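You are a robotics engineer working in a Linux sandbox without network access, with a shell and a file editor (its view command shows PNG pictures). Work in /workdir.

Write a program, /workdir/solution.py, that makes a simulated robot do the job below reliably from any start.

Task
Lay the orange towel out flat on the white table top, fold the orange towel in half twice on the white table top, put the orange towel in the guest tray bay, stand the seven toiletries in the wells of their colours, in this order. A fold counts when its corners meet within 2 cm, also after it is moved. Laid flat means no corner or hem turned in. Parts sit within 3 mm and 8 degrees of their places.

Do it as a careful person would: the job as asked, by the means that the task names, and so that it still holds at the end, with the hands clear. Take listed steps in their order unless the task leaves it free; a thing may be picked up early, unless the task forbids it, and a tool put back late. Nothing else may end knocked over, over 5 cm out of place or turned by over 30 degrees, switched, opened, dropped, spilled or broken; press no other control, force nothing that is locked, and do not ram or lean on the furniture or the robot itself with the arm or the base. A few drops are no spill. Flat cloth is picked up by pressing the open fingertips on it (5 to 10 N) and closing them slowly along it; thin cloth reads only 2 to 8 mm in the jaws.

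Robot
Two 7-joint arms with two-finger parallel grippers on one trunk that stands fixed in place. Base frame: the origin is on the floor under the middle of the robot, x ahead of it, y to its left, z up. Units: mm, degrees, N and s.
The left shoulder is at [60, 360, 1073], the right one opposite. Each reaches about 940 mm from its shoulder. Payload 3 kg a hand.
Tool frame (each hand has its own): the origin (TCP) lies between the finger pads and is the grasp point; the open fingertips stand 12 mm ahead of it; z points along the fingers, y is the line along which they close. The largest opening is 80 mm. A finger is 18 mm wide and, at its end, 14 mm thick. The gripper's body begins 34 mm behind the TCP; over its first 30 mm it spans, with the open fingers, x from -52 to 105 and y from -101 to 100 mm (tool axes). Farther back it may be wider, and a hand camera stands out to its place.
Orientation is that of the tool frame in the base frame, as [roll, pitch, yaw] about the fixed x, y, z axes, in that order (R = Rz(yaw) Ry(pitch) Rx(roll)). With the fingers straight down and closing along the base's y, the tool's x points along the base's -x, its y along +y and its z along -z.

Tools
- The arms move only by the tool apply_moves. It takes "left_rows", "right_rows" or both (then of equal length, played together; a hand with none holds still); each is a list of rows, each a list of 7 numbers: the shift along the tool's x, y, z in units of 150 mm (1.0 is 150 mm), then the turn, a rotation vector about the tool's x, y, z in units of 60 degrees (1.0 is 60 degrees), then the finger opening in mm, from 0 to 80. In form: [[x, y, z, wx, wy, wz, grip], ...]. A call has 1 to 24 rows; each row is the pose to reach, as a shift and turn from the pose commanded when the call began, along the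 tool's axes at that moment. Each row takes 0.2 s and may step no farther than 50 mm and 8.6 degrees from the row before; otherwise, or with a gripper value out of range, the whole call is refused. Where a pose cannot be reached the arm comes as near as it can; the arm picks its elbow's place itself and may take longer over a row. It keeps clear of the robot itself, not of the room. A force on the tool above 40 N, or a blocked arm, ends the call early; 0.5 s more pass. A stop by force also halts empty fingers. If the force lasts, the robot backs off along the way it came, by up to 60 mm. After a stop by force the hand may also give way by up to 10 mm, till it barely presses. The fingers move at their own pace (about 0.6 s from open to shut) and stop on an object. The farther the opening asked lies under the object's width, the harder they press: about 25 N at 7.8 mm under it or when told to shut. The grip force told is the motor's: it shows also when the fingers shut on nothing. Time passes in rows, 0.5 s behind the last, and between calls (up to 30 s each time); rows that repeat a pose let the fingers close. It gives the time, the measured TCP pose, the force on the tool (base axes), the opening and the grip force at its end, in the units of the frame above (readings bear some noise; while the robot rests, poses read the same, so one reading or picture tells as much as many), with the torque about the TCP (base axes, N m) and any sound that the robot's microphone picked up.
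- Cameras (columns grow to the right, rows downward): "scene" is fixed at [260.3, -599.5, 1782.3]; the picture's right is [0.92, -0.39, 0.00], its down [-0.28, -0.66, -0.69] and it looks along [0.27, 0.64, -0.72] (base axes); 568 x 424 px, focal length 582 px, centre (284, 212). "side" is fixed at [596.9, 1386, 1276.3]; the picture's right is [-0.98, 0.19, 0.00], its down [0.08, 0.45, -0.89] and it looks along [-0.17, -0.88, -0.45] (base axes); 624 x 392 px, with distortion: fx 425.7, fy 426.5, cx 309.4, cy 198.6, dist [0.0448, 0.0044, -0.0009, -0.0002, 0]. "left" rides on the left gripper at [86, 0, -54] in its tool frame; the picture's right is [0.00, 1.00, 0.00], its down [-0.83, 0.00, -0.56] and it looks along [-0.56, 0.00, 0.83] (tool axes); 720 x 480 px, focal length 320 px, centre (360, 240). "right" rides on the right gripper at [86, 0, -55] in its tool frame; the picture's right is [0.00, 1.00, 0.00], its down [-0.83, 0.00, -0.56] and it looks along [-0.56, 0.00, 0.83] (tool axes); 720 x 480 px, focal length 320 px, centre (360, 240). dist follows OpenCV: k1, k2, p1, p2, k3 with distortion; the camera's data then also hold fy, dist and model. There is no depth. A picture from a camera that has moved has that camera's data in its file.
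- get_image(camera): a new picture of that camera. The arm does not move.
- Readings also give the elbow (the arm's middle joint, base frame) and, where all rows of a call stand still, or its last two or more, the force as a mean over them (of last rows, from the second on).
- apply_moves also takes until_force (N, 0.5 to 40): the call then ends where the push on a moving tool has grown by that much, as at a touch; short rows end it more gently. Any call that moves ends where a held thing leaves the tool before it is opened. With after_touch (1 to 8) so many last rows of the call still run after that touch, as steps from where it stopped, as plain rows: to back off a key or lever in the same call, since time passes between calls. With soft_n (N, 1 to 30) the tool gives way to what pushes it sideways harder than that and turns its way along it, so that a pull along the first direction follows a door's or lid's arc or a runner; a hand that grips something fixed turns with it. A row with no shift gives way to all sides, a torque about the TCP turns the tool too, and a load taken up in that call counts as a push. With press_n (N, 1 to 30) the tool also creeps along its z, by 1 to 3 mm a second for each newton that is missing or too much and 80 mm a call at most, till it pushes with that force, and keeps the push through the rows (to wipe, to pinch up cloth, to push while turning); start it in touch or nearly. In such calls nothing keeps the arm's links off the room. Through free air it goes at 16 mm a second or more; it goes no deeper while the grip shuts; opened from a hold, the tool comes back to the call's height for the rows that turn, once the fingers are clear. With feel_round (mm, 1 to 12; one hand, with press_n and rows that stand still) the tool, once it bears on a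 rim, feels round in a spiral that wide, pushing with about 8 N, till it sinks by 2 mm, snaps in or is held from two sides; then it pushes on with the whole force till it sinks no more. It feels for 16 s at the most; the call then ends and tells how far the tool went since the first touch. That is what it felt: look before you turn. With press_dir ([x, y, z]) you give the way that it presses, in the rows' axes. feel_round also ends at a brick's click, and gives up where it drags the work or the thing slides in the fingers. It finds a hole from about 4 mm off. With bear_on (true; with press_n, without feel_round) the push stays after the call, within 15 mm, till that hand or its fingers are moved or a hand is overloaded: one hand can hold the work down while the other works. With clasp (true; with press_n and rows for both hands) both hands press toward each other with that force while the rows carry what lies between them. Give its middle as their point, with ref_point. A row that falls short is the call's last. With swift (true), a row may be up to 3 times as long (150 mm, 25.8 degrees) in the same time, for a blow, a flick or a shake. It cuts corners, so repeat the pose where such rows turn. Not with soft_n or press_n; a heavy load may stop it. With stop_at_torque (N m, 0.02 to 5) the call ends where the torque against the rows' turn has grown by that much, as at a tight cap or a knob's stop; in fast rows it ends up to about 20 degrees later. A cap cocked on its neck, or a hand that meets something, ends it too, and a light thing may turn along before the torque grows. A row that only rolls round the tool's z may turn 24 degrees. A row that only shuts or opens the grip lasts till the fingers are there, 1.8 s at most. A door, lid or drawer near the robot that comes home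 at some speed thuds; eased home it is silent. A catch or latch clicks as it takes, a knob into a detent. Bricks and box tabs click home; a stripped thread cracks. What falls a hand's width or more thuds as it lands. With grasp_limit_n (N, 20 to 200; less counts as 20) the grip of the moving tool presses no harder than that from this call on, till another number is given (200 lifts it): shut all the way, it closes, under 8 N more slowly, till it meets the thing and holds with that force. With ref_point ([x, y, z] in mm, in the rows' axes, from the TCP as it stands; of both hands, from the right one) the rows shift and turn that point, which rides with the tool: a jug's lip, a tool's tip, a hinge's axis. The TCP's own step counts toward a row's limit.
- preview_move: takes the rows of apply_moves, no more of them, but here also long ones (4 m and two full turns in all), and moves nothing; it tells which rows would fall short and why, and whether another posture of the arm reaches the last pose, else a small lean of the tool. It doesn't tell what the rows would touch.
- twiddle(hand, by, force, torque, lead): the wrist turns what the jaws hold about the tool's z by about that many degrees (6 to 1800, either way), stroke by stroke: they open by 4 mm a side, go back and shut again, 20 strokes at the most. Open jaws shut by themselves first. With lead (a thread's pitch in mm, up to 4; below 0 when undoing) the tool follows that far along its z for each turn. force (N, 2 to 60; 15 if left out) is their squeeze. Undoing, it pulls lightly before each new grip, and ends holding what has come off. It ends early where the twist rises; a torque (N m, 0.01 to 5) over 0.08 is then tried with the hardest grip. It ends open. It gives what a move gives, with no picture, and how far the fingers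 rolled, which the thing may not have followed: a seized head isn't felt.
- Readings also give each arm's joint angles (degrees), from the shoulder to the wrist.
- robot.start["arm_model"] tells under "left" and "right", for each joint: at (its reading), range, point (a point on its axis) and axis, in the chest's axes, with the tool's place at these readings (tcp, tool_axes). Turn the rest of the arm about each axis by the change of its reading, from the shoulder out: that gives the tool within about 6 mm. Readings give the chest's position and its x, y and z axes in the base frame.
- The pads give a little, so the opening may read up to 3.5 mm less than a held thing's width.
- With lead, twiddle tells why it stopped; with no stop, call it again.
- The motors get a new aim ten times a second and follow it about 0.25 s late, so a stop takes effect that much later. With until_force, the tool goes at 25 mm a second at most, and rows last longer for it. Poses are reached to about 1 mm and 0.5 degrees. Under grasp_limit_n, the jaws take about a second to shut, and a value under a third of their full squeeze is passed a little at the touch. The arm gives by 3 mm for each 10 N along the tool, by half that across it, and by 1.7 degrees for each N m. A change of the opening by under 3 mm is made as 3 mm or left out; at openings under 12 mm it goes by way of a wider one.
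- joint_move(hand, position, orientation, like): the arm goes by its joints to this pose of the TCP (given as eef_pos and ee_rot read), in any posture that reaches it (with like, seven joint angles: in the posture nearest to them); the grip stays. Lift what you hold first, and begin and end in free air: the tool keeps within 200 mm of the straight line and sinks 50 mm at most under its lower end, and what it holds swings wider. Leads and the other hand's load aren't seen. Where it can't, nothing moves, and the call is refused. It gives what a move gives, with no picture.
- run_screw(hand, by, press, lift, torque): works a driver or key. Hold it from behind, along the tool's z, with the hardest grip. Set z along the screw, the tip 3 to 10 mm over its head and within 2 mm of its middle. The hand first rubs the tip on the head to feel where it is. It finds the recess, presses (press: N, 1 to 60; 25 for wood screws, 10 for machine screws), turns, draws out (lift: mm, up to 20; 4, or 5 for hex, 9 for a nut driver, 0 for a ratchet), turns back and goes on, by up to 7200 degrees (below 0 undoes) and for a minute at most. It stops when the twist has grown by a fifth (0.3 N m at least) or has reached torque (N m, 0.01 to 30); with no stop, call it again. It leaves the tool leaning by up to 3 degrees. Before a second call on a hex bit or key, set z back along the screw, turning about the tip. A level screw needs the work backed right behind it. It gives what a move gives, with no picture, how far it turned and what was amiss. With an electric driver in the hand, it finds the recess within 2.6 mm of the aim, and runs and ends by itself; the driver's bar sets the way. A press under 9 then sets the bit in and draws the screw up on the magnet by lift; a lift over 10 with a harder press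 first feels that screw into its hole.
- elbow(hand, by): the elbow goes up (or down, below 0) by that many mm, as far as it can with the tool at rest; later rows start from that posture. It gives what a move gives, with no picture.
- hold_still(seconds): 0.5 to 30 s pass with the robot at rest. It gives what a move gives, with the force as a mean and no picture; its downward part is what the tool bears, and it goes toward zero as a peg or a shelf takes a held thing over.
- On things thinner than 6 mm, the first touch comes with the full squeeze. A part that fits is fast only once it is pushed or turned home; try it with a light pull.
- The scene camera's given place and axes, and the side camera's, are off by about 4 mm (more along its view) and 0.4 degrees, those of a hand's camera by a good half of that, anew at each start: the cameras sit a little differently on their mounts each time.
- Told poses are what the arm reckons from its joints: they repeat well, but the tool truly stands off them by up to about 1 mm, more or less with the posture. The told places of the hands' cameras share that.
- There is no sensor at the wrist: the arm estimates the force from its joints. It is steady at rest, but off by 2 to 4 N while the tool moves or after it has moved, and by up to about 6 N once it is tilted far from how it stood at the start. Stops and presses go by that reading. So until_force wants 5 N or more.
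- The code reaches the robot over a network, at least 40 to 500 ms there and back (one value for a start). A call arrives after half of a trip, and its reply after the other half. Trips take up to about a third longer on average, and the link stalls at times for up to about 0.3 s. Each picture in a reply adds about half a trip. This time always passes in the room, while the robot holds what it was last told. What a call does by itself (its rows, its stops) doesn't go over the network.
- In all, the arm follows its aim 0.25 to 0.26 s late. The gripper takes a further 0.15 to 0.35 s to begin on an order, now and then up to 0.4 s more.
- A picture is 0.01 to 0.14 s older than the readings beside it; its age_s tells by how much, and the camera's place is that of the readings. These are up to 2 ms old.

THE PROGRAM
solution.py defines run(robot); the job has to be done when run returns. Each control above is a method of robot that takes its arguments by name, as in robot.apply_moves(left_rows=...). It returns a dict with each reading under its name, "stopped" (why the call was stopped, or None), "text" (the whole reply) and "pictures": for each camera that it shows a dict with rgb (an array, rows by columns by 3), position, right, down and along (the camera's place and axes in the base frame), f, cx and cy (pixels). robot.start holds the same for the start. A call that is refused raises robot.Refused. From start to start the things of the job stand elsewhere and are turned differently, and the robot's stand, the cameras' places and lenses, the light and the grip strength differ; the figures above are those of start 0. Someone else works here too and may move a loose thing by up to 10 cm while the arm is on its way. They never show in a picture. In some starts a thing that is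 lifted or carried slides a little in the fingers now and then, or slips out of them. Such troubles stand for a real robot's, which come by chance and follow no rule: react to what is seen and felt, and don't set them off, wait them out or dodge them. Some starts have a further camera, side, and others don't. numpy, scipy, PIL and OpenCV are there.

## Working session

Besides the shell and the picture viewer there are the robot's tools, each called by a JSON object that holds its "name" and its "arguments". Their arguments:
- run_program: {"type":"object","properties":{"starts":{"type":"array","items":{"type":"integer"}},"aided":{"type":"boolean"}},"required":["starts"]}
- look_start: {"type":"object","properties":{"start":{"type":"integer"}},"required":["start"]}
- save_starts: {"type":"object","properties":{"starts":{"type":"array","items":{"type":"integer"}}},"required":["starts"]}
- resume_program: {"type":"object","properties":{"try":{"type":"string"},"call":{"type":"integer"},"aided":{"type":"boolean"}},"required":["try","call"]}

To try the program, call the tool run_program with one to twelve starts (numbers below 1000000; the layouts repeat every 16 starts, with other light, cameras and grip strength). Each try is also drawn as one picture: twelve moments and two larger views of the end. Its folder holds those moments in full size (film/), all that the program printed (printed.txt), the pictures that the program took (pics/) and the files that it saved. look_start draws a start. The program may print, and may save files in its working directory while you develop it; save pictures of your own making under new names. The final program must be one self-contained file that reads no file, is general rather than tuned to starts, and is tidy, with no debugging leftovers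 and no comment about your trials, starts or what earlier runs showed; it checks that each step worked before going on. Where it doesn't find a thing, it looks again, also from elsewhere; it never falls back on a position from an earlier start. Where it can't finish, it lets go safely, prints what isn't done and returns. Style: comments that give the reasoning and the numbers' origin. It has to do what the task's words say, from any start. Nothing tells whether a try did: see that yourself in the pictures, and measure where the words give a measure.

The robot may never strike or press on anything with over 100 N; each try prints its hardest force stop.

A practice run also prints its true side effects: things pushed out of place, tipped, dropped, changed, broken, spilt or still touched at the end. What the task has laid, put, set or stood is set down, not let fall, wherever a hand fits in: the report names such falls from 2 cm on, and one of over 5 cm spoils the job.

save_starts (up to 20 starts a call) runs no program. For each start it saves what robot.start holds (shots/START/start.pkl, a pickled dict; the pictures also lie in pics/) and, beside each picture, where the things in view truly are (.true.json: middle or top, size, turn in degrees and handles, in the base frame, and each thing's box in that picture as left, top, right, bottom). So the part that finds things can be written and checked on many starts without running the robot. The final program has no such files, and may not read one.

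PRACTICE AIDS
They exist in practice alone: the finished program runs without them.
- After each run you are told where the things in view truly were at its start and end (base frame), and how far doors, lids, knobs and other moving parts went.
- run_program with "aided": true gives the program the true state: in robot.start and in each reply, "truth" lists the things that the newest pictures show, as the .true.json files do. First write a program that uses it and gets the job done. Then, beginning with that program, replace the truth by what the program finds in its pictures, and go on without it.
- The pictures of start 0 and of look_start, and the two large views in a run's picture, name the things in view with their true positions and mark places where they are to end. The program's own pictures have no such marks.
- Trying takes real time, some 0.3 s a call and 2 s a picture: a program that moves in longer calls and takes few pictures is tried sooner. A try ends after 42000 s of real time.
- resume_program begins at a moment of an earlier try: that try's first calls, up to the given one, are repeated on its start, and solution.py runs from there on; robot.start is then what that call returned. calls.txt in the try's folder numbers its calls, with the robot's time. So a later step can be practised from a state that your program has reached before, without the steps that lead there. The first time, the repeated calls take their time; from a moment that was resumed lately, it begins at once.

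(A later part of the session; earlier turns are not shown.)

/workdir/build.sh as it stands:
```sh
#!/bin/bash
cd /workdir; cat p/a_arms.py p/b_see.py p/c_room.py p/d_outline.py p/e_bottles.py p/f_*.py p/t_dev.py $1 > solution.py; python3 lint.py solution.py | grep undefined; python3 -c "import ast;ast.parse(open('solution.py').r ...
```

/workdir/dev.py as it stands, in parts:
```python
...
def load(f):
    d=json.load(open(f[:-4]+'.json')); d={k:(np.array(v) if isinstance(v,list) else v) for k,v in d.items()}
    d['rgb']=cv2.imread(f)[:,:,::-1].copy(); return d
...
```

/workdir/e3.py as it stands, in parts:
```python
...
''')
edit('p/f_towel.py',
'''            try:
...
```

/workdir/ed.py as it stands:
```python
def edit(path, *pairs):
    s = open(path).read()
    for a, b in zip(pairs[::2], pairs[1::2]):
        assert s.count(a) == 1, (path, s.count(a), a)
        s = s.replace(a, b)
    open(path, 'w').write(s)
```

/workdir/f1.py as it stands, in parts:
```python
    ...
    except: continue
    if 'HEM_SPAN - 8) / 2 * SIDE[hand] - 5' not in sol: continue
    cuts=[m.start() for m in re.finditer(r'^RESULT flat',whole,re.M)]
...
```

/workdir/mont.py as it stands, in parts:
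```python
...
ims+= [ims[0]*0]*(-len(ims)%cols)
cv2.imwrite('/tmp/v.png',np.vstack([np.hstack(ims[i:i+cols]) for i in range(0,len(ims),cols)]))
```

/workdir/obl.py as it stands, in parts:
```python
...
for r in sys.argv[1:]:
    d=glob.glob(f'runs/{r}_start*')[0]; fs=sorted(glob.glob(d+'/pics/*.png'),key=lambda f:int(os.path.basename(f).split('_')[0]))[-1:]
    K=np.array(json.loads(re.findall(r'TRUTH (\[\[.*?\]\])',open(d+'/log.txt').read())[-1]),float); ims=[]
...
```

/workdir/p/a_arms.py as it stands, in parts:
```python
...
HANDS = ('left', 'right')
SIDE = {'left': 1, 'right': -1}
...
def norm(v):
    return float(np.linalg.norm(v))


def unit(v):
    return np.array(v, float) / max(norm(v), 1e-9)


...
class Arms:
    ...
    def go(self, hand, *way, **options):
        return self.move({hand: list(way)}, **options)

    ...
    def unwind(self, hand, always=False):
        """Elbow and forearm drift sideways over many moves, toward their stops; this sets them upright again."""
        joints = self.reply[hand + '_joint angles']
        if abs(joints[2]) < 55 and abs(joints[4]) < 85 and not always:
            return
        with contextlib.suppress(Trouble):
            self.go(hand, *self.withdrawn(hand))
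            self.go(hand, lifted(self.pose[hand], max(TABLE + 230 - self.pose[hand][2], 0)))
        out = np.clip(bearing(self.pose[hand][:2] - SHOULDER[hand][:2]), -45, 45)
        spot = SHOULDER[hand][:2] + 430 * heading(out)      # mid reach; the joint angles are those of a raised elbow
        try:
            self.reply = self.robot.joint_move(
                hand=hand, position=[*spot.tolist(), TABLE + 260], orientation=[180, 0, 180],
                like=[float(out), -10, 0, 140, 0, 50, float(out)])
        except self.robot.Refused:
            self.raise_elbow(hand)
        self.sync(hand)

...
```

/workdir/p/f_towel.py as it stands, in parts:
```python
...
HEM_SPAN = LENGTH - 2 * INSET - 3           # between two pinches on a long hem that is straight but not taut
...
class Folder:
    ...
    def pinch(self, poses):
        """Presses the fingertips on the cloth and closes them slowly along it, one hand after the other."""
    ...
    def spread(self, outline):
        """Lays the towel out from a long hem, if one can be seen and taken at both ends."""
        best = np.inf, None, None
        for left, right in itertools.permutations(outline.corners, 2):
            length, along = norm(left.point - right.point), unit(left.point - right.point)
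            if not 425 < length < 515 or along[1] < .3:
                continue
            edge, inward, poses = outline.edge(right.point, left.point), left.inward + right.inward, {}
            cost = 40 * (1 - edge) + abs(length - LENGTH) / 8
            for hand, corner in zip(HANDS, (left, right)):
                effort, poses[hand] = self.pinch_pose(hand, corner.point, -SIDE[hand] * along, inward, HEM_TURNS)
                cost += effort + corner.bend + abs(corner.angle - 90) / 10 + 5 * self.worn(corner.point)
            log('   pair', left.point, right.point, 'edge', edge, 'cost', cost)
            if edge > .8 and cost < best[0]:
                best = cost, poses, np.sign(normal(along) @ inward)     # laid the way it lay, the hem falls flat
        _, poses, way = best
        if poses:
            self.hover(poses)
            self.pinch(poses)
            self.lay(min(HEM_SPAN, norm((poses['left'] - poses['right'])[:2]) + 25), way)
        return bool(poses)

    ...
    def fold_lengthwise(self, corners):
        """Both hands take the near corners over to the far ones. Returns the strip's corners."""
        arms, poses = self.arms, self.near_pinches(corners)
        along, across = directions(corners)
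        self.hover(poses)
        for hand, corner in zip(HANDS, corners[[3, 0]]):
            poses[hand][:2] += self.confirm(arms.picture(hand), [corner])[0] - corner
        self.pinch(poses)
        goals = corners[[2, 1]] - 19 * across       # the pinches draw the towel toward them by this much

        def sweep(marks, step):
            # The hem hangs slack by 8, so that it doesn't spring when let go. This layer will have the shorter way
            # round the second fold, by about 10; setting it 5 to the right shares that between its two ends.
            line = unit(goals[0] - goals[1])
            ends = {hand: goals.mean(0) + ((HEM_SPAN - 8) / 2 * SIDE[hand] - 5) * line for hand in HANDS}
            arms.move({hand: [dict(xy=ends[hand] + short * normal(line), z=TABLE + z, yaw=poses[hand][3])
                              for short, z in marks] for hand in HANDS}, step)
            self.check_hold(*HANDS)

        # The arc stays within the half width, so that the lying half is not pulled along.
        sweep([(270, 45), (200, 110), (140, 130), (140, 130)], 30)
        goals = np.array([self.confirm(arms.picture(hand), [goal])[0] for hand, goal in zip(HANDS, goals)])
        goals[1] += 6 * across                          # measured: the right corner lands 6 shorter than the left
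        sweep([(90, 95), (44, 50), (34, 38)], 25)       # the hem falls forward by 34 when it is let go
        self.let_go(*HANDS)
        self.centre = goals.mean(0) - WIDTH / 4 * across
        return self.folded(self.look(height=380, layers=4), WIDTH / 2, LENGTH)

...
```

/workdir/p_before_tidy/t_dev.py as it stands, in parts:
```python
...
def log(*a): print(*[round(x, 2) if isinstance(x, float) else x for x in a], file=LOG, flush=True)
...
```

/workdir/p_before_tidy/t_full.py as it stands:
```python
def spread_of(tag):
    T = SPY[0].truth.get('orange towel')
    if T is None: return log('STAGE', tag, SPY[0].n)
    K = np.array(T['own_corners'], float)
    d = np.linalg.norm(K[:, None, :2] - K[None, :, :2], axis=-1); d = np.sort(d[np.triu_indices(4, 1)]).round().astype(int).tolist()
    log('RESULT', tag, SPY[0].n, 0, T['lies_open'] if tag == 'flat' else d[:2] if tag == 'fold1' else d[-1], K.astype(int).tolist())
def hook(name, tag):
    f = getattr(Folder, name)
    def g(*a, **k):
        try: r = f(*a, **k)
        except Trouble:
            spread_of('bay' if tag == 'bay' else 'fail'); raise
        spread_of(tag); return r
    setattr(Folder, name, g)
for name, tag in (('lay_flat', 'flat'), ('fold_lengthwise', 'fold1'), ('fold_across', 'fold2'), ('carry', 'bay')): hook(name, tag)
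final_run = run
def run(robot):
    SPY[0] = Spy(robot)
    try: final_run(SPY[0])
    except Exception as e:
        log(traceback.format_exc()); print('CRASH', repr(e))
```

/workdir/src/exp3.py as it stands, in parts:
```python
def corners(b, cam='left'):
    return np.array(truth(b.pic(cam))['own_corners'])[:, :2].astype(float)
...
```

```bash
cd /workdir && cat cg.py tr.sh; cat p/t_carry.py; sed -n 1,60p p/a_arms.py
```

```text
import sys,re,glob
# gaps and stops through each carry
for run in sys.argv[1:]:
  for d in sorted(glob.glob(f'runs/{run}_start*')):
    txt=open(d+'/log.txt').read()
    for m in re.finditer(r'^RESULT fold2.*?^RESULT (bay|fail)[^\n]*',txt,re.M|re.S):
        o=[]
        for l in m[0].split('\n'):
            g=re.match(r'\[(\d+)\] apply.* R \[ *(\S+) +(\S+) +(\S+?) *\] .*F \[(.*?)\] gap (\S+) \[.*?\] ?(.*)',l)
            if g and float(g[6])<20: o.append(f"{g[6]}"+('*'+g[7][4:6].strip() if 'left the' in g[7] else '!' if g[7] else ''))
        print(d[5:].replace('_start','/'),re.search(r'fold2 (\d+)',m[0])[1],' '.join(o),'=',re.search(r'RESULT (?:bay|fail) \d+ 0 (\d+)',m[0])[1])
#!/bin/bash
# the towel's corners relative to the right TCP through a bench run
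python3 - $1 <<'PY'
import sys,re,glob,json,numpy as np
txt=open(glob.glob(f'/workdir/runs/{sys.argv[1]}_start*')[0]+'/log.txt').read(); order=None
K0=np.array(json.loads(re.search(r'TRUTH (\[\[.*?\]\])',txt)[1])) if 'TRUTH [[' in txt else 0
F=re.search(r'RESULT fold2 .*? (\[\[.*\]\])',txt); 
for m in re.finditer(r'^\[(\d+)\] apply.* R \[(.*?)\] \[(.*?)\] F \[(.*?)\] gap (\S+).*\n +TRUTH (\[\[.*?\]\])',txt,re.M):
    p=np.array(m[2].split(),float); K=np.array(json.loads(m[6]),float)
    print(m[1],p.round().astype(int),m[5],*[(k-p).round().astype(int).tolist() for k in K])
print(*re.findall(r'^   (?:outline .*? True (.*)|(over rim.*))',txt,re.M)[-2:])
PY
def spread_of(tag):
    T = SPY[0].truth['orange towel']; K = np.array(T['own_corners'], float)
    if tag == 'fold2': P['order'] = np.argsort(K[:, 2])
    K = K[P['order']]; D = (K - K[0])[1:, :2]; D = np.c_[D[:, 0], -D[:, 1]] if tag == 'fold2' else D[:, ::-1]
    d = np.linalg.norm(K[:, None, :2] - K[None, :, :2], axis=-1).max()
    log('RESULT', tag, SPY[0].n, 0, round(d), K.astype(int).tolist()); print(tag, ''.join('(%+d %+d)' % tuple(v) for v in D), '=%.0f' % d, end='; ')

TABLES = [(565,340),(665,-60),(565,40),(665,-60),(615,-10),(565,40),(665,-60),(665,40),(615,-60),(615,-10),(715,-60),(615,-60),(665,-60),(565,-60),(565,-10),(615,90)]
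def setup(robot):
    SPY[0] = Spy(robot); arms = Arms(SPY[0]); room = Room(arms)
    tx, ty = TABLES[STATES[min(STATES, key=lambda t: abs(t + .7 - arms.reply['time']))] % 16]
    room.near, room.far, room.right, room.left = tx - 328., tx + 328., ty - 598., ty + 598.
    room.tray = Tray((tx - 125, ty - 290), 0); arms.wall = room.far
    room.find_tray = lambda: None
    folder = Folder(room, Stocker(room)); folder.centre = np.mean(SPY[0].truth['orange towel']['own_corners'], 0)[:2] + [-74, 119]
    return arms, room, folder
def run(robot):
    arms, room, folder = setup(robot)
    try:
        corners = folder.folded(folder.look('right', 300, 6), WIDTH / 2, LENGTH / 2); spread_of('fold2')
        corners = folder.carry(corners); spread_of('bay')
    except Exception as e:
        spread_of('fail'); log(traceback.format_exc()); print('FAIL', repr(e))
STATES = {969.6: 113, 790.1: 124, 277.2: 126, 284.1: 123, 394.1: 124, 255.5: 115, 325.2: 112}
def carry(self, corners):
    arms, room, inward = self.arms, self.room, directions(corners)[0]
    how = Scoop(4, P['offset'], P['bite'], P['step'], P['push'])
    self.scoop('right', corners[:2], inward, how)
    here = arms.pose['right'][:2]
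    arms.go('right', dict(xy=here + 10 * inward, z=TABLE + 60, lean=15 * inward),
            dict(xy=here + 50 * inward, z=TABLE + 140, lean=10 * inward),
            dict(xy=here + 90 * inward, z=TABLE + 260), step=30)
    out = heading(room.tray.angle) * np.sign(heading(room.tray.angle)[0])
    bay = room.tray.point(Tray.BAY) + (WIDTH / 4 - how.offset - 5) * normal(out)
    side = P['side'] * normal(out)
    arms.go('right', dict(xy=(bay[0] - 100, here[1]), z=TABLE + 270, yaw=bearing(out) + 90),
            dict(xy=bay - 100 * out - side), step=30)
    descent = (-140, 225, 1), (-100, 185, 1), (P['end'] - 36, P['z'] + 37, .2), (P['end'] - 14, P['z'] + 17, 0)
    arms.go('right', *[dict(xy=bay + x * out - k * side, z=TABLE + z) for x, z, k in descent], step=20)
    print('gap', arms.gap('right'), end='; ')
    self.set_down('right', raised(bay + P['end'] * out, Tray.FLOOR + P['z']), -out, how.bite + 8, P['rstep'])
    self.centre = bay
    self.check_packet()
Folder.carry = carry
P = dict(end=56, z=58, rstep=0, offset=55, bite=61, side=32, step=12.5, push=3.5)
"""Lay out and fold the orange towel, put it in the tray's bay, stand the toiletries in their wells.

Lengths are in mm and angles in degrees, in the robot's base frame. Everything is found with the two
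hand cameras, and is looked at again just before it is touched, since loose things may be moved.

The robot's sizes and limits come from its description, those of towel, tray and bottles from pictures
of them. A "cost" only ranks the options for a step, so its weights are rough preferences.
"""
import collections
import contextlib
import itertools
import operator

import cv2
import numpy as np
from scipy import ndimage, optimize, sparse, spatial
from scipy.spatial.transform import Rotation

HANDS = ('left', 'right')
SIDE = {'left': 1, 'right': -1}
OTHER = {'left': 'right', 'right': 'left'}
SHOULDER = {'left': np.array([60., 360, 1073]), 'right': np.array([60., -360, 1073])}
CAMERA = np.array([85.5, 0, -54])   # a hand camera's place in the tool frame
CAMERA_TILT = 34.2                  # angle between its view and the fingers
TIP, FINGER_WIDTH, FINGER_THICKNESS = 12., 18., 14.     # the fingertips stand TIP ahead of the TCP
TABLE = 740.                        # height of the table top, where the fingertips touch it
TRAVEL = TABLE + 150                # the tallest bottle, standing on the tray's rim, is 112 high
WIDTH, LENGTH, LAYER = 295., 477., 3.   # the flat towel's size, as measured in pictures, and its thickness
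MOST_ROWS = 24                      # in one call
CHEAPEST = operator.itemgetter(0)       # of options that begin with their cost


class Trouble(Exception):
    """A step went wrong; the caller looks again and retries, or gives up."""


# ---------------------------------------------------------------- geometry

def norm(v):
    return float(np.linalg.norm(v))


def unit(v):
    return np.array(v, float) / max(norm(v), 1e-9)


def bearing(v):
    return np.degrees(np.arctan2(v[1], v[0]))


def heading(angle):
    return np.array([np.cos(np.radians(angle)), np.sin(np.radians(angle))])


def normal(v):
    """v turned left by a right angle."""
    return np.array([-v[1], v[0]])


def wrap(angle, middle=0.):
```

```bash
cd /workdir && python3 cg.py 057 059 078 2>&1 | cut -c1-170
```

```text
057/102 114 13.0 12.2 11.5 11.5 11.5 = 10
057/103 103 13.0 11.8 11.5 11.5 11.5 = 13
057/104 125 13.2 12.3 11.9 11.9 11.9 = 16
057/105 111 14.0 12.6 12.0 12.0 12.0 = 12
057/106 112 11.9 10.4 10.1 10.1 10.1 = 15
057/106 218 13.3 12.6 11.9 11.9 11.9 11.9 = 10
057/107 112 13.0 12.2 11.5 11.4 11.4 = 13
057/108 100 12.5 11.6 11.0 11.0 11.0 11.0 = 12
057/109 145 12.6 12.0 11.7 11.4 11.4 = 10
057/110 117 14.8 12.9 12.5 12.2 12.2 = 7
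057/111 127 9.6 8.8 8.8 8.8 8.8 = 229
057/111 274 12.0 11.2 10.8 10.8 10.8 = 11
059/112 129 12.2 11.0 10.4 10.4 10.4 = 19
059/113 225 12.2 11.2 10.7 10.6 10.6 = 21
059/113 363 12.8 12.1 11.6 11.6 11.6 = 27
059/114 110 13.1 12.2 11.5 11.3 11.3 = 15
059/115 108 13.6 12.8 12.0 12.0 12.0 = 15
059/116 92 13.9 12.3 11.7 11.7 11.7 11.7 = 11
059/117 102 14.2 12.5 11.9 11.9 11.9 = 11
059/123 115 12.2 11.2 10.6 10.6 10.6 = 19
059/123 230 11.9 11.6 11.2 10.9 10.9 = 9
059/124 146 12.2 10.8 10.5 10.5 10.8 = 16
059/124 299 14.3 13.3 12.6 12.6 12.6 = 25
059/126 114 11.5 10.0 9.6 9.6 9.6 = 20
059/126 312 12.9 12.6 11.8 11.5 11.5 = 15
059/127 154 14.9 13.9 13.2 13.2 13.2 = 4
078/128 147 14.1 13.2 12.5 12.5 12.5 = 24
078/129 241 13.2 12.7 12.2 12.2 12.2 12.2 = 14
078/130 168 13.4 13.0 12.5 12.5 12.2 12.2 = 15
078/131 124 13.6 12.2 11.6 11.6 11.6 11.6 = 9
078/132 146 12.7 12.0 11.6 11.6 11.6 11.6 = 14
078/134 88 13.7 12.2 12.2 12.2 12.2 12.2 = 10
078/138 110 14.1 12.9 12.2 12.2 12.2 12.2 = 9
078/140 115 13.3 12.5 11.7 11.7 11.7 11.7 = 13
078/141 123 14.8 13.3 12.6 12.6 12.6 12.6 = 20
078/142 112 12.6 12.0 11.4 11.4 11.1 11.1 = 13
```

```bash
cd /workdir && cat > sides.py <<'E'
import sys,glob,cv2,numpy as np,json,os
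from dev import *
ims=[]
for r in sys.argv[1:]:
  for d in sorted(glob.glob(f'runs/{r}_start*')):
    for f in sorted(glob.glob(d+'/pics/*_right.png'),key=lambda f:int(os.path.basename(f).split('_')[0])):
        p=load(f); a=np.array(p['along']); c=np.array(p['position'])
        if abs(np.degrees(np.arccos(-a[2]))-42)<3 and abs(c[2]-915)<12 and a[1]<-.6:
            im=cv2.resize(p['rgb'][190:300,240:410,::-1],None,fx=2.5,fy=2.5,interpolation=cv2.INTER_CUBIC)
            cv2.putText(im,d[5:].replace('_start','/')+' '+os.path.basename(f)[:3],(4,14),0,.5,(0,255,255),1); ims.append(im)
ims+=[ims[0]*0]*(-len(ims)%3)
cv2.imwrite('/tmp/v.png',np.vstack([np.hstack(ims[i:i+3]) for i in range(0,len(ims),3)]))
E
python3 sides.py 082; grep -n "def look" -A28 p/a_arms.py
```

```text
338:    def look(self, hand, xy, height, pitch=0., yaw=0.):
339-        """A picture from over xy, or from as near to that as the arm gets, aimed at the same spot."""
340-        aim = xy + height * np.tan(np.radians(pitch)) * heading(yaw)
341-        for back in range(0, 400, 15):
342-            eye = xy + back * unit(SHOULDER[hand][:2] - xy)
343-            pose = self.viewpoint(eye, height, np.degrees(np.arctan((aim - eye) @ heading(yaw) / height)), yaw)
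344-            if stretch(hand, pose) < 690 and pose[0] < self.free_x + 30 and self.wall_room(hand_corners(pose)) > 5:
345-                break
346-        self.unwind(hand)
347-        self.make_room(hand, xy)
348-        self.go(hand, *self.withdrawn(hand), pose, pose)    # the repeated row lets the arm settle
349-        self.sync(hand)
350-        return self.picture(hand)
```

View /tmp/v.png

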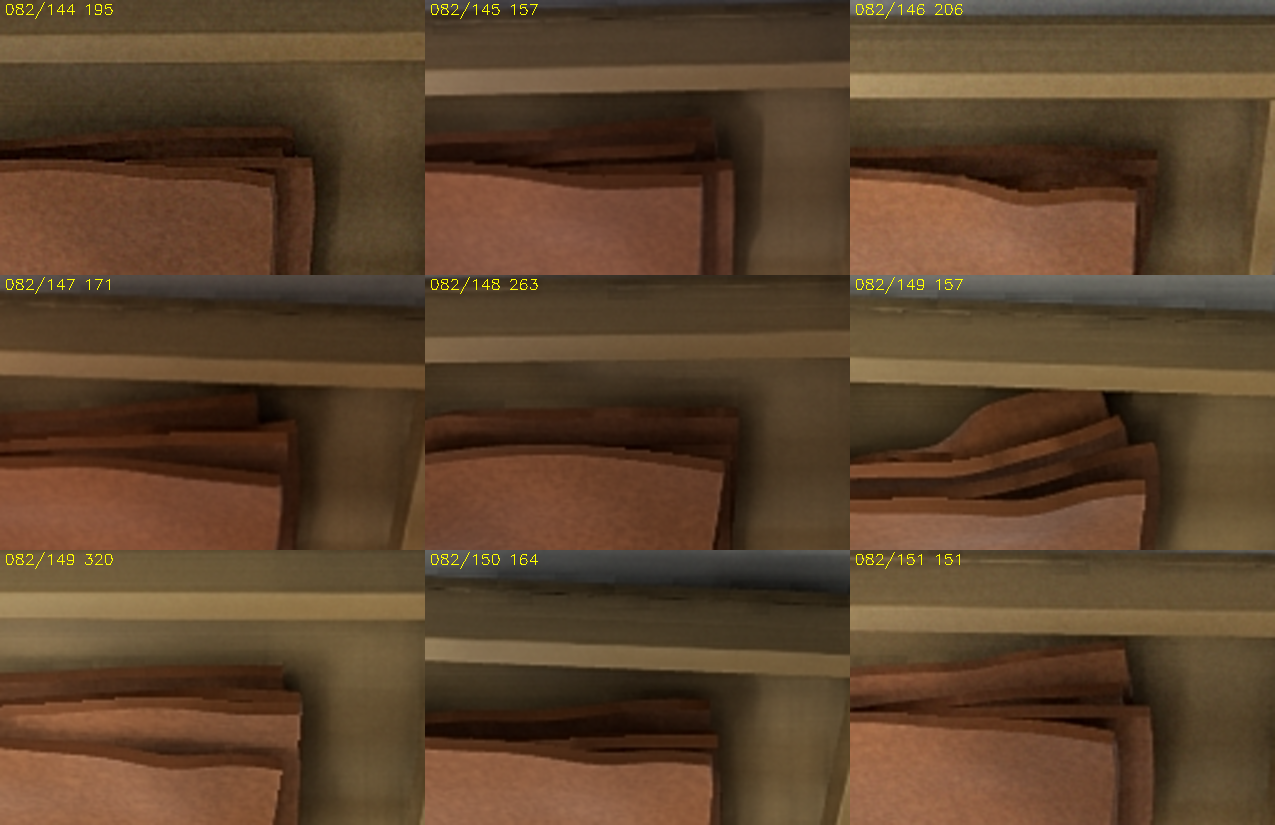

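```bash
cd /workdir && python3 - <<'E'
from ed import edit
edit('p/f_towel.py',
'''        goals = corners[[2, 1]] - 19 * across       # the pinches draw the towel toward them by this much

        def sweep(marks, step):
            # The hem hangs slack by 8, so that it doesn't spring when let go. This layer will have the shorter way
            # round the second fold, by about 10; setting it 5 to the right shares that between its two ends.
            line = unit(goals[0] - goals[1])
            ends = {hand: goals.mean(0) + ((HEM_SPAN - 8) / 2 * SIDE[hand] - 5) * line for hand in HANDS}
''',
'''        goals = corners[[2, 1]] - 19 * across       # the pinches draw the towel toward them by this much
        # A taut hem springs back when it is let go, and a slack one comes down in a bow. The cloth between the
        # pinches is longer than their distance where the hem lay wavy, but shorter than on a straight hem.
        span = (norm((poses['left'] - poses['right'])[:2]) + HEM_SPAN) / 2 - 4

        def sweep(marks, step):
            # This layer will have the shorter way round the second fold, by about 10; setting it 5 to the right
            # shares that between its two ends.
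            line = unit(goals[0] - goals[1])
            ends = {hand: goals.mean(0) + (span / 2 * SIDE[hand] - 5) * line for hand in HANDS}
''',
'''        self.pinch(poses)
        goals = corners[[2, 1]] - 19''','''        self.pinch(poses)
        log('   pinched', norm((poses['left'] - poses['right'])[:2]))
        goals = corners[[2, 1]] - 19''')
E
sed -i "s/if 'HEM_SPAN - 8) \/ 2 \* SIDE\[hand\] - 5' not in sol: continue/if not any(d[5:8]==r for r in sys.argv[1:]): continue/" f1.py; ./build.sh p/t_full.py
```

```text
(no output)
```

{"name": "run_program", "arguments": {"starts": [152,153,154,155,156,157,158,159,164,165,161,166], "aided": true}}

```text
start 152: the program ran to its end; ended at 988 s after 393 calls; force stops 0; side effects: none; picture: runs/083_start152/film.png
truly, at the start (base frame, mm): orange towel middle [489.0, 142.0, 761.0], its own corners [[402.0, 111.0, 743.0], [507.0, 34.0, 743.0], [617.0, 247.0, 743.0], [377.0, 255.0, 744.0]], 28% lying open; white table top top [615.0, -60.0, 740.0], turned -90.0 degrees; guest tray bay top [490.0, -318.0, 746.0], turned -90.0 degrees; green shampoo miniature middle [695.0, -290.0, 782.0], turned 138.0 degrees; yellow conditioner miniature middle [801.0, -334.0, 782.0], turned -166.0 degrees; blue shower gel miniature middle [737.0, -470.0, 777.0], turned 0.0 degrees; pink body lotion miniature middle [712.0, -64.0, 777.0], turned 33.0 degrees; purple bath foam miniature middle [696.0, -402.0, 785.0], turned 43.0 degrees; white hand wash miniature middle [754.0, 17.0, 779.0], turned -45.0 degrees; red face cream pot middle [862.0, -495.0, 765.0], turned 133.0 degrees; folded pyjama top middle [537.0, 693.0, 771.0], turned -89.0 degrees; bamboo guest tray middle [490.0, -350.0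, 753.0], turned -90.0 degrees; folded pyjama top middle [540.0, 698.0, 750.0], turned -91.0 degrees
truly, at the end (base frame, mm): orange towel middle [494.0, -314.0, 759.0], its own corners [[606.0, -240.0, 749.0], [614.0, -245.0, 755.0], [612.0, -249.0, 761.0], [609.0, -243.0, 771.0]], 26% lying open; white table top top [615.0, -60.0, 740.0], turned -90.0 degrees; guest tray bay top [490.0, -318.0, 746.0], turned -90.0 degrees; green shampoo miniature middle [625.0, -467.0, 788.0], turned 108.0 degrees; yellow conditioner miniature middle [580.0, -467.0, 788.0], turned -126.0 degrees; blue shower gel miniature middle [535.0, -468.0, 783.0], turned -80.0 degrees; pink body lotion miniature middle [490.0, -468.0, 783.0], turned 33.0 degrees; purple bath foam miniature middle [445.0, -467.0, 790.0], turned 83.0 degrees; white hand wash miniature middle [400.0, -468.0, 785.0], turned -86.0 degrees; red face cream pot middle [355.0, -468.0, 771.0], turned -157.0 degrees; folded pyjama top middle [537.0, 693.0, 771.0], turned -89.0 degrees; folded pyjama top middle [540.0, 698.0, 750.0], turned -91.0 degrees; bamboo guest tray middle [490.0, -350.0, 753.0], turned -90.0 degrees
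Starting the towel over, since the corners have come apart.

start 153: the program ran to its end; ended at 921 s after 378 calls; force stops 0; side effects: none; picture: runs/083_start153/film.png
truly, at the start (base frame, mm): orange towel middle [511.0, 182.0, 760.0], its own corners [[444.0, 150.0, 743.0], [528.0, 68.0, 743.0], [594.0, 318.0, 744.0], [397.0, 205.0, 769.0]], 28% lying open; white table top top [615.0, -10.0, 740.0], turned -90.0 degrees; guest tray bay top [490.0, -268.0, 746.0], turned -90.0 degrees; green shampoo miniature middle [718.0, -147.0, 782.0], turned 12.0 degrees; yellow conditioner miniature middle [623.0, -101.0, 782.0], turned 28.0 degrees; blue shower gel miniature middle [706.0, -87.0, 777.0], turned 73.0 degrees; pink body lotion miniature middle [783.0, -281.0, 777.0], turned -7.0 degrees; purple bath foam miniature middle [753.0, -488.0, 785.0], turned 145.0 degrees; white hand wash miniature middle [695.0, -252.0, 779.0], turned -70.0 degrees; red face cream pot middle [791.0, -223.0, 765.0], turned 129.0 degrees; bamboo guest tray middle [490.0, -300.0, 753.0], turned -90.0 degrees; hand towel middle [882.0, -56.0, 965.0], its own corners [[887.0, -196.0, 828.0], [894.0, 85.0, 835.0], [874.0, 77.0, 853.0], [874.0, -194.0, 859.0]], 8% lying open
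truly, at the end (base frame, mm): orange towel middle [494.0, -268.0, 759.0], its own corners [[605.0, -194.0, 755.0], [610.0, -195.0, 749.0], [605.0, -194.0, 770.0], [615.0, -199.0, 760.0]], 26% lying open; white table top top [615.0, -10.0, 740.0], turned -90.0 degrees; guest tray bay top [490.0, -268.0, 746.0], turned -90.0 degrees; green shampoo miniature middle [625.0, -418.0, 788.0], turned 82.0 degrees; yellow conditioner miniature middle [581.0, -417.0, 788.0], turned 27.0 degrees; blue shower gel miniature middle [535.0, -417.0, 783.0], turned 113.0 degrees; pink body lotion miniature middle [491.0, -417.0, 783.0], turned -88.0 degrees; purple bath foam miniature middle [446.0, -418.0, 790.0], turned 166.0 degrees; white hand wash miniature middle [400.0, -418.0, 785.0], turned -130.0 degrees; red face cream pot middle [355.0, -418.0, 771.0], turned -105.0 degrees; folded pyjama top middle [537.0, 743.0, 771.0], turned -89.0 degrees; folded pyjama top middle [540.0, 748.0, 750.0], turned -91.0 degrees
Starting the towel over, since the corners have come apart.

start 154: the program ran to its end; ended at 574 s after 253 calls; force stops 0; side effects: none; picture: runs/083_start154/film.png
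truly, at the start (base frame, mm): orange towel middle [689.0, 71.0, 762.0], its own corners [[625.0, 48.0, 743.0], [682.0, -41.0, 744.0], [805.0, 195.0, 744.0], [581.0, 98.0, 763.0]], 27% lying open; white table top top [715.0, -60.0, 740.0], turned -90.0 degrees; guest tray bay top [590.0, -318.0, 746.0], turned -90.0 degrees; green shampoo miniature middle [793.0, -366.0, 782.0], turned -135.0 degrees; yellow conditioner miniature middle [883.0, -309.0, 782.0], turned 124.0 degrees; blue shower gel miniature middle [889.0, -125.0, 777.0], turned 74.0 degrees; pink body lotion miniature middle [838.0, -205.0, 777.0], turned -99.0 degrees; purple bath foam miniature middle [856.0, -439.0, 785.0], turned -33.0 degrees; white hand wash miniature middle [716.0, -174.0, 779.0], turned -153.0 degrees; red face cream pot middle [788.0, -57.0, 765.0], turned 176.0 degrees; bamboo guest tray middle [590.0, -350.0, 753.0], turned -90.0 degrees
truly, at the end (base frame, mm): orange towel middle [593.0, -318.0, 761.0], its own corners [[715.0, -261.0, 754.0], [709.0, -265.0, 749.0], [705.0, -245.0, 769.0], [717.0, -259.0, 760.0]], 26% lying open; white table top top [715.0, -60.0, 740.0], turned -90.0 degrees; guest tray bay top [590.0, -318.0, 746.0], turned -90.0 degrees; green shampoo miniature middle [725.0, -467.0, 788.0], turned -135.0 degrees; yellow conditioner miniature middle [680.0, -468.0, 788.0], turned 93.0 degrees; blue shower gel miniature middle [635.0, -467.0, 783.0], turned 54.0 degrees; pink body lotion miniature middle [591.0, -468.0, 783.0], turned -89.0 degrees; purple bath foam miniature middle [544.0, -468.0, 790.0], turned 142.0 degrees; white hand wash miniature middle [500.0, -468.0, 785.0], turned -153.0 degrees; red face cream pot middle [455.0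, -468.0, 771.0], turned 176.0 degrees; folded pyjama top middle [637.0, 693.0, 771.0], turned -89.0 degrees; folded pyjama top middle [640.0, 698.0, 750.0], turned -91.0 degrees

start 155: the program ran to its end; ended at 564 s after 262 calls; force stops 0; side effects: none; picture: runs/083_start155/film.png
truly, at the start (base frame, mm): orange towel middle [479.0, 157.0, 759.0], its own corners [[443.0, 102.0, 743.0], [538.0, 50.0, 747.0], [512.0, 310.0, 744.0], [312.0, 180.0, 744.0]], 33% lying open; white table top top [615.0, -60.0, 740.0], turned -90.0 degrees; guest tray bay top [490.0, -318.0, 746.0], turned -90.0 degrees; green shampoo miniature middle [600.0, -561.0, 782.0], turned 118.0 degrees; yellow conditioner miniature middle [744.0, -355.0, 782.0], turned 34.0 degrees; blue shower gel miniature middle [877.0, -425.0, 777.0], turned 71.0 degrees; pink body lotion miniature middle [846.0, -256.0, 777.0], turned -168.0 degrees; purple bath foam miniature middle [680.0, -150.0, 785.0], turned -50.0 degrees; white hand wash miniature middle [732.0, 17.0, 779.0], turned -22.0 degrees; red face cream pot middle [699.0, -80.0, 765.0], turned 75.0 degrees; hand towel middle [882.0, -106.0, 965.0], its own corners [[887.0, -246.0, 828.0], [894.0, 35.0, 835.0], [874.0, 27.0, 853.0], [874.0, -244.0, 859.0]], 8% lying open
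truly, at the end (base frame, mm): orange towel middle [488.0, -312.0, 759.0], its own corners [[600.0, -241.0, 749.0], [610.0, -248.0, 755.0], [608.0, -247.0, 761.0], [606.0, -242.0, 769.0]], 26% lying open; white table top top [615.0, -60.0, 740.0], turned -90.0 degrees; guest tray bay top [490.0, -317.0, 746.0], turned -90.0 degrees; green shampoo miniature middle [625.0, -467.0, 788.0], turned 108.0 degrees; yellow conditioner miniature middle [580.0, -467.0, 788.0], turned 34.0 degrees; blue shower gel miniature middle [535.0, -467.0, 783.0], turned 66.0 degrees; pink body lotion miniature middle [490.0, -467.0, 783.0], turned -177.0 degrees; purple bath foam miniature middle [445.0, -466.0, 790.0], turned -89.0 degrees; white hand wash miniature middle [400.0, -467.0, 785.0], turned 15.0 degrees; red face cream pot middle [355.0, -466.0, 771.0], turned 135.0 degrees; folded pyjama top middle [537.0, 693.0, 771.0], turned -89.0 degrees; folded pyjama top middle [540.0, 698.0, 750.0], turned -91.0 degrees; bamboo guest tray middle [490.0, -349.0, 753.0], turned -90.0 degrees

start 156: the program ran to its end; ended at 603 s after 282 calls; force stops 0; side effects: none; picture: runs/083_start156/film.png
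truly, at the start (base frame, mm): orange towel middle [539.0, 75.0, 762.0], its own corners [[493.0, 35.0, 743.0], [581.0, -29.0, 745.0], [590.0, 216.0, 744.0], [442.0, 21.0, 763.0]], 25% lying open; white table top top [665.0, -60.0, 740.0], turned -90.0 degrees; guest tray bay top [540.0, -318.0, 746.0], turned -90.0 degrees; green shampoo miniature middle [674.0, -573.0, 782.0], turned 14.0 degrees; yellow conditioner miniature middle [757.0, -154.0, 782.0], turned 55.0 degrees; blue shower gel miniature middle [686.0, -147.0, 777.0], turned -107.0 degrees; pink body lotion miniature middle [743.0, -497.0, 777.0], turned 142.0 degrees; purple bath foam miniature middle [905.0, -315.0, 785.0], turned 106.0 degrees; white hand wash miniature middle [944.0, -400.0, 779.0], turned -50.0 degrees; red face cream pot middle [791.0, -253.0, 765.0], turned -125.0 degrees; bamboo guest tray middle [540.0, -350.0, 753.0], turned -90.0 degrees; hand towel middle [932.0, -105.0, 965.0], its own corners [[937.0, -246.0, 828.0], [944.0, 35.0, 835.0], [924.0, 27.0, 853.0], [924.0, -244.0, 859.0]], 8% lying open
truly, at the end (base frame, mm): orange towel middle [538.0, -325.0, 759.0], its own corners [[651.0, -254.0, 755.0], [654.0, -252.0, 749.0], [649.0, -248.0, 769.0], [659.0, -262.0, 761.0]], 26% lying open; white table top top [665.0, -60.0, 740.0], turned -90.0 degrees; guest tray bay top [540.0, -318.0, 746.0], turned -90.0 degrees; green shampoo miniature middle [676.0, -468.0, 788.0], turned 64.0 degrees; yellow conditioner miniature middle [631.0, -468.0, 788.0], turned 56.0 degrees; blue shower gel miniature middle [585.0, -467.0, 783.0], turned -67.0 degrees; pink body lotion miniature middle [540.0, -468.0, 783.0], turned 142.0 degrees; purple bath foam miniature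 middle [495.0, -468.0, 790.0], turned 116.0 degrees; white hand wash miniature middle [451.0, -467.0, 785.0], turned 31.0 degrees; red face cream pot middle [405.0, -468.0, 771.0], turned -105.0 degrees; folded pyjama top middle [587.0, 693.0, 771.0], turned -89.0 degrees; folded pyjama top middle [590.0, 698.0, 750.0], turned -91.0 degrees

start 157: the program ran to its end; ended at 727 s after 266 calls; force stops 0; side effects: none; picture: runs/083_start157/film.png
truly, at the start (base frame, mm): orange towel middle [437.0, 68.0, 761.0], its own corners [[392.0, 23.0, 743.0], [488.0, -34.0, 743.0], [490.0, 213.0, 743.0], [302.0, 36.0, 743.0]], 26% lying open; white table top top [565.0, -60.0, 740.0], turned -90.0 degrees; guest tray bay top [440.0, -318.0, 746.0], turned -90.0 degrees; green shampoo miniature middle [531.0, -156.0, 782.0], turned -26.0 degrees; yellow conditioner miniature middle [736.0, -282.0, 782.0], turned 133.0 degrees; blue shower gel miniature middle [674.0, -188.0, 777.0], turned -104.0 degrees; pink body lotion miniature middle [644.0, -401.0, 777.0], turned -47.0 degrees; purple bath foam miniature middle [639.0, -243.0, 785.0], turned -13.0 degrees; white hand wash miniature middle [827.0, -463.0, 779.0], turned 36.0 degrees; red face cream pot middle [671.0, -116.0, 765.0], turned 155.0 degrees; bamboo guest tray middle [440.0, -350.0, 753.0], turned -90.0 degrees; hand towel middle [832.0, -106.0, 965.0], its own corners [[837.0, -246.0, 828.0], [844.0, 35.0, 835.0], [824.0, 27.0, 853.0], [824.0, -244.0, 859.0]], 8% lying open
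truly, at the end (base frame, mm): orange towel middle [438.0, -320.0, 759.0], its own corners [[550.0, -253.0, 755.0], [556.0, -262.0, 749.0], [549.0, -244.0, 771.0], [563.0, -250.0, 758.0]], 26% lying open; white table top top [565.0, -60.0, 740.0], turned -90.0 degrees; guest tray bay top [440.0, -318.0, 746.0], turned -90.0 degrees; green shampoo miniature middle [576.0, -467.0, 788.0], turned 15.0 degrees; yellow conditioner miniature middle [531.0, -467.0, 788.0], turned 133.0 degrees; blue shower gel miniature middle [485.0, -468.0, 783.0], turned -64.0 degrees; pink body lotion miniature middle [440.0, -467.0, 783.0], turned -47.0 degrees; purple bath foam miniature middle [395.0, -467.0, 790.0], turned -65.0 degrees; white hand wash miniature middle [351.0, -467.0, 785.0], turned -54.0 degrees; red face cream pot middle [306.0, -468.0, 771.0], turned -132.0 degrees; folded pyjama top middle [487.0, 693.0, 771.0], turned -89.0 degrees; folded pyjama top middle [490.0, 698.0, 750.0], turned -91.0 degrees; bamboo guest tray middle [440.0, -350.0, 753.0], turned -90.0 degrees

start 158: the program ran to its end; ended at 653 s after 247 calls; force stops 0; side effects: none; picture: runs/083_start158/film.png
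truly, at the start (base frame, mm): orange towel middle [461.0, 124.0, 762.0], its own corners [[398.0, 102.0, 743.0], [449.0, 6.0, 746.0], [574.0, 244.0, 744.0], [373.0, 146.0, 753.0]], 26% lying open; white table top top [565.0, -10.0, 740.0], turned -90.0 degrees; guest tray bay top [440.0, -268.0, 746.0], turned -90.0 degrees; green shampoo miniature middle [760.0, -66.0, 782.0], turned 88.0 degrees; yellow conditioner miniature middle [741.0, -126.0, 782.0], turned 91.0 degrees; blue shower gel miniature middle [643.0, -218.0, 777.0], turned 143.0 degrees; pink body lotion miniature middle [821.0, -288.0, 777.0], turned 35.0 degrees; purple bath foam miniature middle [754.0, -478.0, 785.0], turned 65.0 degrees; white hand wash miniature middle [696.0, -399.0, 779.0], turned -58.0 degrees; red face cream pot middle [679.0, -484.0, 765.0], turned 37.0 degrees; hand towel middle [832.0, -56.0, 965.0], its own corners [[837.0, -196.0, 828.0], [844.0, 84.0, 835.0], [824.0, 76.0, 853.0], [824.0, -194.0, 859.0]], 8% lying open; bamboo guest tray middle [440.0, -300.0, 753.0], turned -90.0 degrees
truly, at the end (base frame, mm): orange towel middle [446.0, -263.0, 758.0], its own corners [[559.0, -185.0, 754.0], [549.0, -178.0, 749.0], [558.0, -190.0, 768.0], [559.0, -188.0, 760.0]], 26% lying open; white table top top [565.0, -10.0, 740.0], turned -90.0 degrees; guest tray bay top [440.0, -268.0, 746.0], turned -90.0 degrees; green shampoo miniature middle [576.0, -419.0, 788.0], turned -132.0 degrees; yellow conditioner miniature middle [530.0, -418.0, 788.0], turned 30.0 degrees; blue shower gel miniature middle [485.0, -417.0, 783.0], turned 133.0 degrees; pink body lotion miniature middle [440.0, -417.0, 783.0], turned 5.0 degrees; purple bath foam miniature middle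 [396.0, -418.0, 790.0], turned -156.0 degrees; white hand wash miniature middle [350.0, -418.0, 785.0], turned -108.0 degrees; red face cream pot middle [304.0, -417.0, 771.0], turned 147.0 degrees; folded pyjama top middle [487.0, 743.0, 771.0], turned -89.0 degrees; folded pyjama top middle [490.0, 747.0, 750.0], turned -91.0 degrees

start 159: the program ran to its end; ended at 977 s after 425 calls; force stops 0; side effects: none; picture: runs/083_start159/film.png
truly, at the start (base frame, mm): orange towel middle [579.0, 184.0, 762.0], its own corners [[517.0, 164.0, 743.0], [573.0, 72.0, 743.0], [686.0, 301.0, 744.0], [466.0, 198.0, 757.0]], 27% lying open; white table top top [615.0, 90.0, 740.0], turned -90.0 degrees; guest tray bay top [490.0, -168.0, 746.0], turned -90.0 degrees; green shampoo miniature middle [721.0, 183.0, 782.0], turned -132.0 degrees; yellow conditioner miniature middle [785.0, -152.0, 782.0], turned -107.0 degrees; blue shower gel miniature middle [856.0, -142.0, 777.0], turned -179.0 degrees; pink body lotion miniature middle [711.0, -226.0, 777.0], turned 49.0 degrees; purple bath foam miniature middle [829.0, -368.0, 785.0], turned -43.0 degrees; white hand wash miniature middle [773.0, 50.0, 779.0], turned 143.0 degrees; red face cream pot middle [699.0, 54.0, 765.0], turned 82.0 degrees; bamboo guest tray middle [490.0, -200.0, 753.0], turned -90.0 degrees; hand towel middle [882.0, 44.0, 965.0], its own corners [[887.0, -96.0, 828.0], [894.0, 185.0, 835.0], [874.0, 177.0, 853.0], [874.0, -94.0, 859.0]], 8% lying open
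truly, at the end (base frame, mm): orange towel middle [488.0, -170.0, 759.0], its own corners [[603.0, -103.0, 749.0], [610.0, -107.0, 754.0], [608.0, -108.0, 761.0], [604.0, -94.0, 766.0]], 26% lying open; white table top top [615.0, 90.0, 740.0], turned -90.0 degrees; guest tray bay top [490.0, -168.0, 746.0], turned -90.0 degrees; green shampoo miniature middle [625.0, -317.0, 788.0], turned -11.0 degrees; yellow conditioner miniature middle [580.0, -318.0, 788.0], turned -107.0 degrees; blue shower gel miniature middle [534.0, -317.0, 783.0], turned 111.0 degrees; pink body lotion miniature middle [490.0, -317.0, 783.0], turned 49.0 degrees; purple bath foam miniature middle [444.0, -318.0, 790.0], turned -4.0 degrees; white hand wash miniature middle [400.0, -318.0, 785.0], turned 102.0 degrees; red face cream pot middle [356.0, -318.0, 771.0], turned 82.0 degrees; folded pyjama top middle [537.0, 843.0, 771.0], turned -89.0 degrees; folded pyjama top middle [540.0, 848.0, 750.0], turned -91.0 degrees
Starting the towel over, since the corners have come apart.

start 164: the program ran to its end; ended at 726 s after 285 calls; force stops 0; side effects: none; picture: runs/083_start164/film.png
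truly, at the start (base frame, mm): orange towel middle [546.0, 115.0, 761.0], its own corners [[492.0, 69.0, 743.0], [594.0, 17.0, 743.0], [601.0, 267.0, 744.0], [427.0, 85.0, 743.0]], 27% lying open; white table top top [615.0, -10.0, 740.0], turned -90.0 degrees; guest tray bay top [490.0, -268.0, 746.0], turned -90.0 degrees; green shampoo miniature middle [695.0, -14.0, 782.0], turned -179.0 degrees; yellow conditioner miniature middle [671.0, -111.0, 782.0], turned 55.0 degrees; blue shower gel miniature middle [787.0, -310.0, 777.0], turned 160.0 degrees; pink body lotion miniature middle [589.0, -523.0, 777.0], turned 6.0 degrees; purple bath foam miniature middle [720.0, 46.0, 785.0], turned 2.0 degrees; white hand wash miniature middle [787.0, 59.0, 779.0], turned -153.0 degrees; red face cream pot middle [775.0, -203.0, 765.0], turned -80.0 degrees; bamboo guest tray middle [490.0, -300.0, 753.0], turned -90.0 degrees; hand towel middle [882.0, -56.0, 965.0], its own corners [[887.0, -196.0, 828.0], [894.0, 85.0, 835.0], [874.0, 77.0, 853.0], [874.0, -194.0, 859.0]], 8% lying open
truly, at the end (base frame, mm): orange towel middle [498.0, -261.0, 760.0], its own corners [[601.0, -177.0, 754.0], [586.0, -169.0, 749.0], [607.0, -184.0, 770.0], [606.0, -181.0, 758.0]], 26% lying open; white table top top [615.0, -10.0, 740.0], turned -90.0 degrees; guest tray bay top [490.0, -268.0, 746.0], turned -90.0 degrees; green shampoo miniature middle [625.0, -418.0, 788.0], turned 161.0 degrees; yellow conditioner miniature middle [580.0, -418.0, 788.0], turned 95.0 degrees; blue shower gel miniature middle [536.0, -418.0, 783.0], turned 160.0 degrees; pink body lotion miniature middle [489.0, -417.0, 783.0], turned 6.0 degrees; purple bath foam miniature middle [446.0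, -418.0, 790.0], turned 81.0 degrees; white hand wash miniature middle [400.0, -417.0, 785.0], turned -3.0 degrees; red face cream pot middle [355.0, -417.0, 771.0], turned 50.0 degrees; folded pyjama top middle [537.0, 743.0, 771.0], turned -89.0 degrees; folded pyjama top middle [540.0, 748.0, 750.0], turned -91.0 degrees

start 165: the program ran to its end; ended at 1209 s after 475 calls; force stops 0; side effects: none; picture: runs/083_start165/film.png
truly, at the start (base frame, mm): orange towel middle [497.0, 103.0, 764.0], its own corners [[428.0, 78.0, 743.0], [514.0, -4.0, 743.0], [567.0, 233.0, 743.0], [391.0, 96.0, 743.0]], 24% lying open; white table top top [565.0, 40.0, 740.0], turned -90.0 degrees; guest tray bay top [440.0, -218.0, 746.0], turned -90.0 degrees; green shampoo miniature middle [753.0, -338.0, 782.0], turned -30.0 degrees; yellow conditioner miniature middle [803.0, -104.0, 782.0], turned -153.0 degrees; blue shower gel miniature middle [732.0, 40.0, 777.0], turned 66.0 degrees; pink body lotion miniature middle [702.0, -223.0, 777.0], turned -153.0 degrees; purple bath foam miniature middle [773.0, -182.0, 785.0], turned -51.0 degrees; white hand wash miniature middle [596.0, -59.0, 779.0], turned -47.0 degrees; red face cream pot middle [818.0, -257.0, 765.0], turned 159.0 degrees; hand towel middle [832.0, -6.0, 965.0], its own corners [[837.0, -146.0, 828.0], [844.0, 135.0, 835.0], [824.0, 127.0, 853.0], [824.0, -144.0, 859.0]], 8% lying open; bamboo guest tray middle [440.0, -250.0, 753.0], turned -90.0 degrees
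truly, at the end (base frame, mm): orange towel middle [440.0, -221.0, 758.0], its own corners [[547.0, -145.0, 772.0], [558.0, -147.0, 758.0], [550.0, -143.0, 755.0], [550.0, -139.0, 749.0]], 26% lying open; white table top top [565.0, 40.0, 740.0], turned -90.0 degrees; guest tray bay top [440.0, -218.0, 746.0], turned -90.0 degrees; green shampoo miniature middle [575.0, -368.0, 788.0], turned -59.0 degrees; yellow conditioner miniature middle [530.0, -367.0, 788.0], turned 137.0 degrees; blue shower gel miniature middle [485.0, -368.0, 783.0], turned 106.0 degrees; pink body lotion miniature middle [441.0, -368.0, 783.0], turned -164.0 degrees; purple bath foam miniature middle [395.0, -367.0, 790.0], turned -102.0 degrees; white hand wash miniature middle [350.0, -368.0, 785.0], turned -27.0 degrees; red face cream pot middle [305.0, -367.0, 771.0], turned 108.0 degrees; folded pyjama top middle [487.0, 793.0, 771.0], turned -89.0 degrees; folded pyjama top middle [490.0, 798.0, 750.0], turned -91.0 degrees
Starting the towel over, since a layer slipped from the fingers.

start 161: the program ran to its end; ended at 507 s after 223 calls; force stops 0; side effects: none; picture: runs/083_start161/film.png
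truly, at the start (base frame, mm): orange towel middle [577.0, 56.0, 762.0], its own corners [[526.0, 19.0, 743.0], [616.0, -50.0, 744.0], [628.0, 205.0, 744.0], [507.0, 12.0, 760.0]], 25% lying open; white table top top [665.0, -60.0, 740.0], turned -90.0 degrees; guest tray bay top [540.0, -318.0, 746.0], turned -90.0 degrees; green shampoo miniature middle [824.0, -285.0, 782.0], turned -127.0 degrees; yellow conditioner miniature middle [835.0, -74.0, 782.0], turned 84.0 degrees; blue shower gel miniature middle [728.0, -164.0, 777.0], turned 76.0 degrees; pink body lotion miniature middle [848.0, -455.0, 777.0], turned 170.0 degrees; purple bath foam miniature middle [841.0, -349.0, 785.0], turned -29.0 degrees; white hand wash miniature middle [888.0, -296.0, 779.0], turned -32.0 degrees; red face cream pot middle [749.0, -223.0, 765.0], turned 104.0 degrees
truly, at the end (base frame, mm): orange towel middle [546.0, -315.0, 759.0], its own corners [[658.0, -239.0, 755.0], [658.0, -238.0, 749.0], [655.0, -241.0, 767.0], [664.0, -242.0, 760.0]], 26% lying open; white table top top [665.0, -60.0, 740.0], turned -90.0 degrees; guest tray bay top [540.0, -318.0, 746.0], turned -90.0 degrees; green shampoo miniature middle [675.0, -467.0, 788.0], turned -68.0 degrees; yellow conditioner miniature middle [630.0, -468.0, 788.0], turned 123.0 degrees; blue shower gel miniature middle [585.0, -467.0, 783.0], turned 104.0 degrees; pink body lotion miniature middle [540.0, -468.0, 783.0], turned 140.0 degrees; purple bath foam miniature middle [495.0, -467.0, 790.0], turned 12.0 degrees; white hand wash miniature middle [451.0, -468.0, 785.0], turned -82.0 degrees; red face cream pot middle [405.0, -467.0, 771.0], turned 100.0 degrees; folded pyjama top middle [587.0,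 693.0, 771.0], turned -89.0 degrees; folded pyjama top middle [590.0, 698.0, 750.0], turned -91.0 degrees

start 166: the program ran to its end; ended at 1471 s after 595 calls; force stops 0; side effects: none; picture: runs/083_start166/film.png
truly, at the start (base frame, mm): orange towel middle [567.0, 155.0, 758.0], its own corners [[503.0, 119.0, 743.0], [579.0, 35.0, 743.0], [664.0, 288.0, 744.0], [428.0, 244.0, 744.0]], 32% lying open; white table top top [665.0, -60.0, 740.0], turned -90.0 degrees; guest tray bay top [540.0, -318.0, 746.0], turned -90.0 degrees; green shampoo miniature middle [929.0, -421.0, 782.0], turned -33.0 degrees; yellow conditioner miniature middle [826.0, -351.0, 782.0], turned 142.0 degrees; blue shower gel miniature middle [820.0, -219.0, 777.0], turned -80.0 degrees; pink body lotion miniature middle [745.0, -366.0, 777.0], turned 168.0 degrees; purple bath foam miniature middle [738.0, -484.0, 785.0], turned -38.0 degrees; white hand wash miniature middle [706.0, -134.0, 779.0], turned -15.0 degrees; red face cream pot middle [831.0, -423.0, 765.0], turned 140.0 degrees; bamboo guest tray middle [540.0, -350.0, 753.0], turned -90.0 degrees; hand towel middle [932.0, -105.0, 965.0], its own corners [[937.0, -246.0, 828.0], [944.0, 35.0, 835.0], [924.0, 27.0, 853.0], [924.0, -244.0, 859.0]], 8% lying open
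truly, at the end (base frame, mm): orange towel middle [541.0, -314.0, 758.0], its own corners [[660.0, -248.0, 760.0], [653.0, -246.0, 768.0], [656.0, -233.0, 750.0], [654.0, -241.0, 755.0]], 26% lying open; white table top top [665.0, -60.0, 740.0], turned -90.0 degrees; guest tray bay top [540.0, -318.0, 746.0], turned -90.0 degrees; green shampoo miniature middle [676.0, -468.0, 788.0], turned 67.0 degrees; yellow conditioner miniature middle [631.0, -468.0, 788.0], turned 142.0 degrees; blue shower gel miniature middle [585.0, -468.0, 783.0], turned -120.0 degrees; pink body lotion miniature middle [541.0, -467.0, 783.0], turned 138.0 degrees; purple bath foam miniature middle [494.0, -467.0, 790.0], turned 2.0 degrees; white hand wash miniature middle [450.0, -467.0, 785.0], turned 26.0 degrees; red face cream pot middle [406.0, -467.0, 771.0], turned 140.0 degrees; folded pyjama top middle [587.0, 693.0, 771.0], turned -89.0 degrees; folded pyjama top middle [590.0, 698.0, 750.0], turned -91.0 degrees
Starting the towel over, since the corners have come apart.
Starting the towel over, since the corners have come apart.
```

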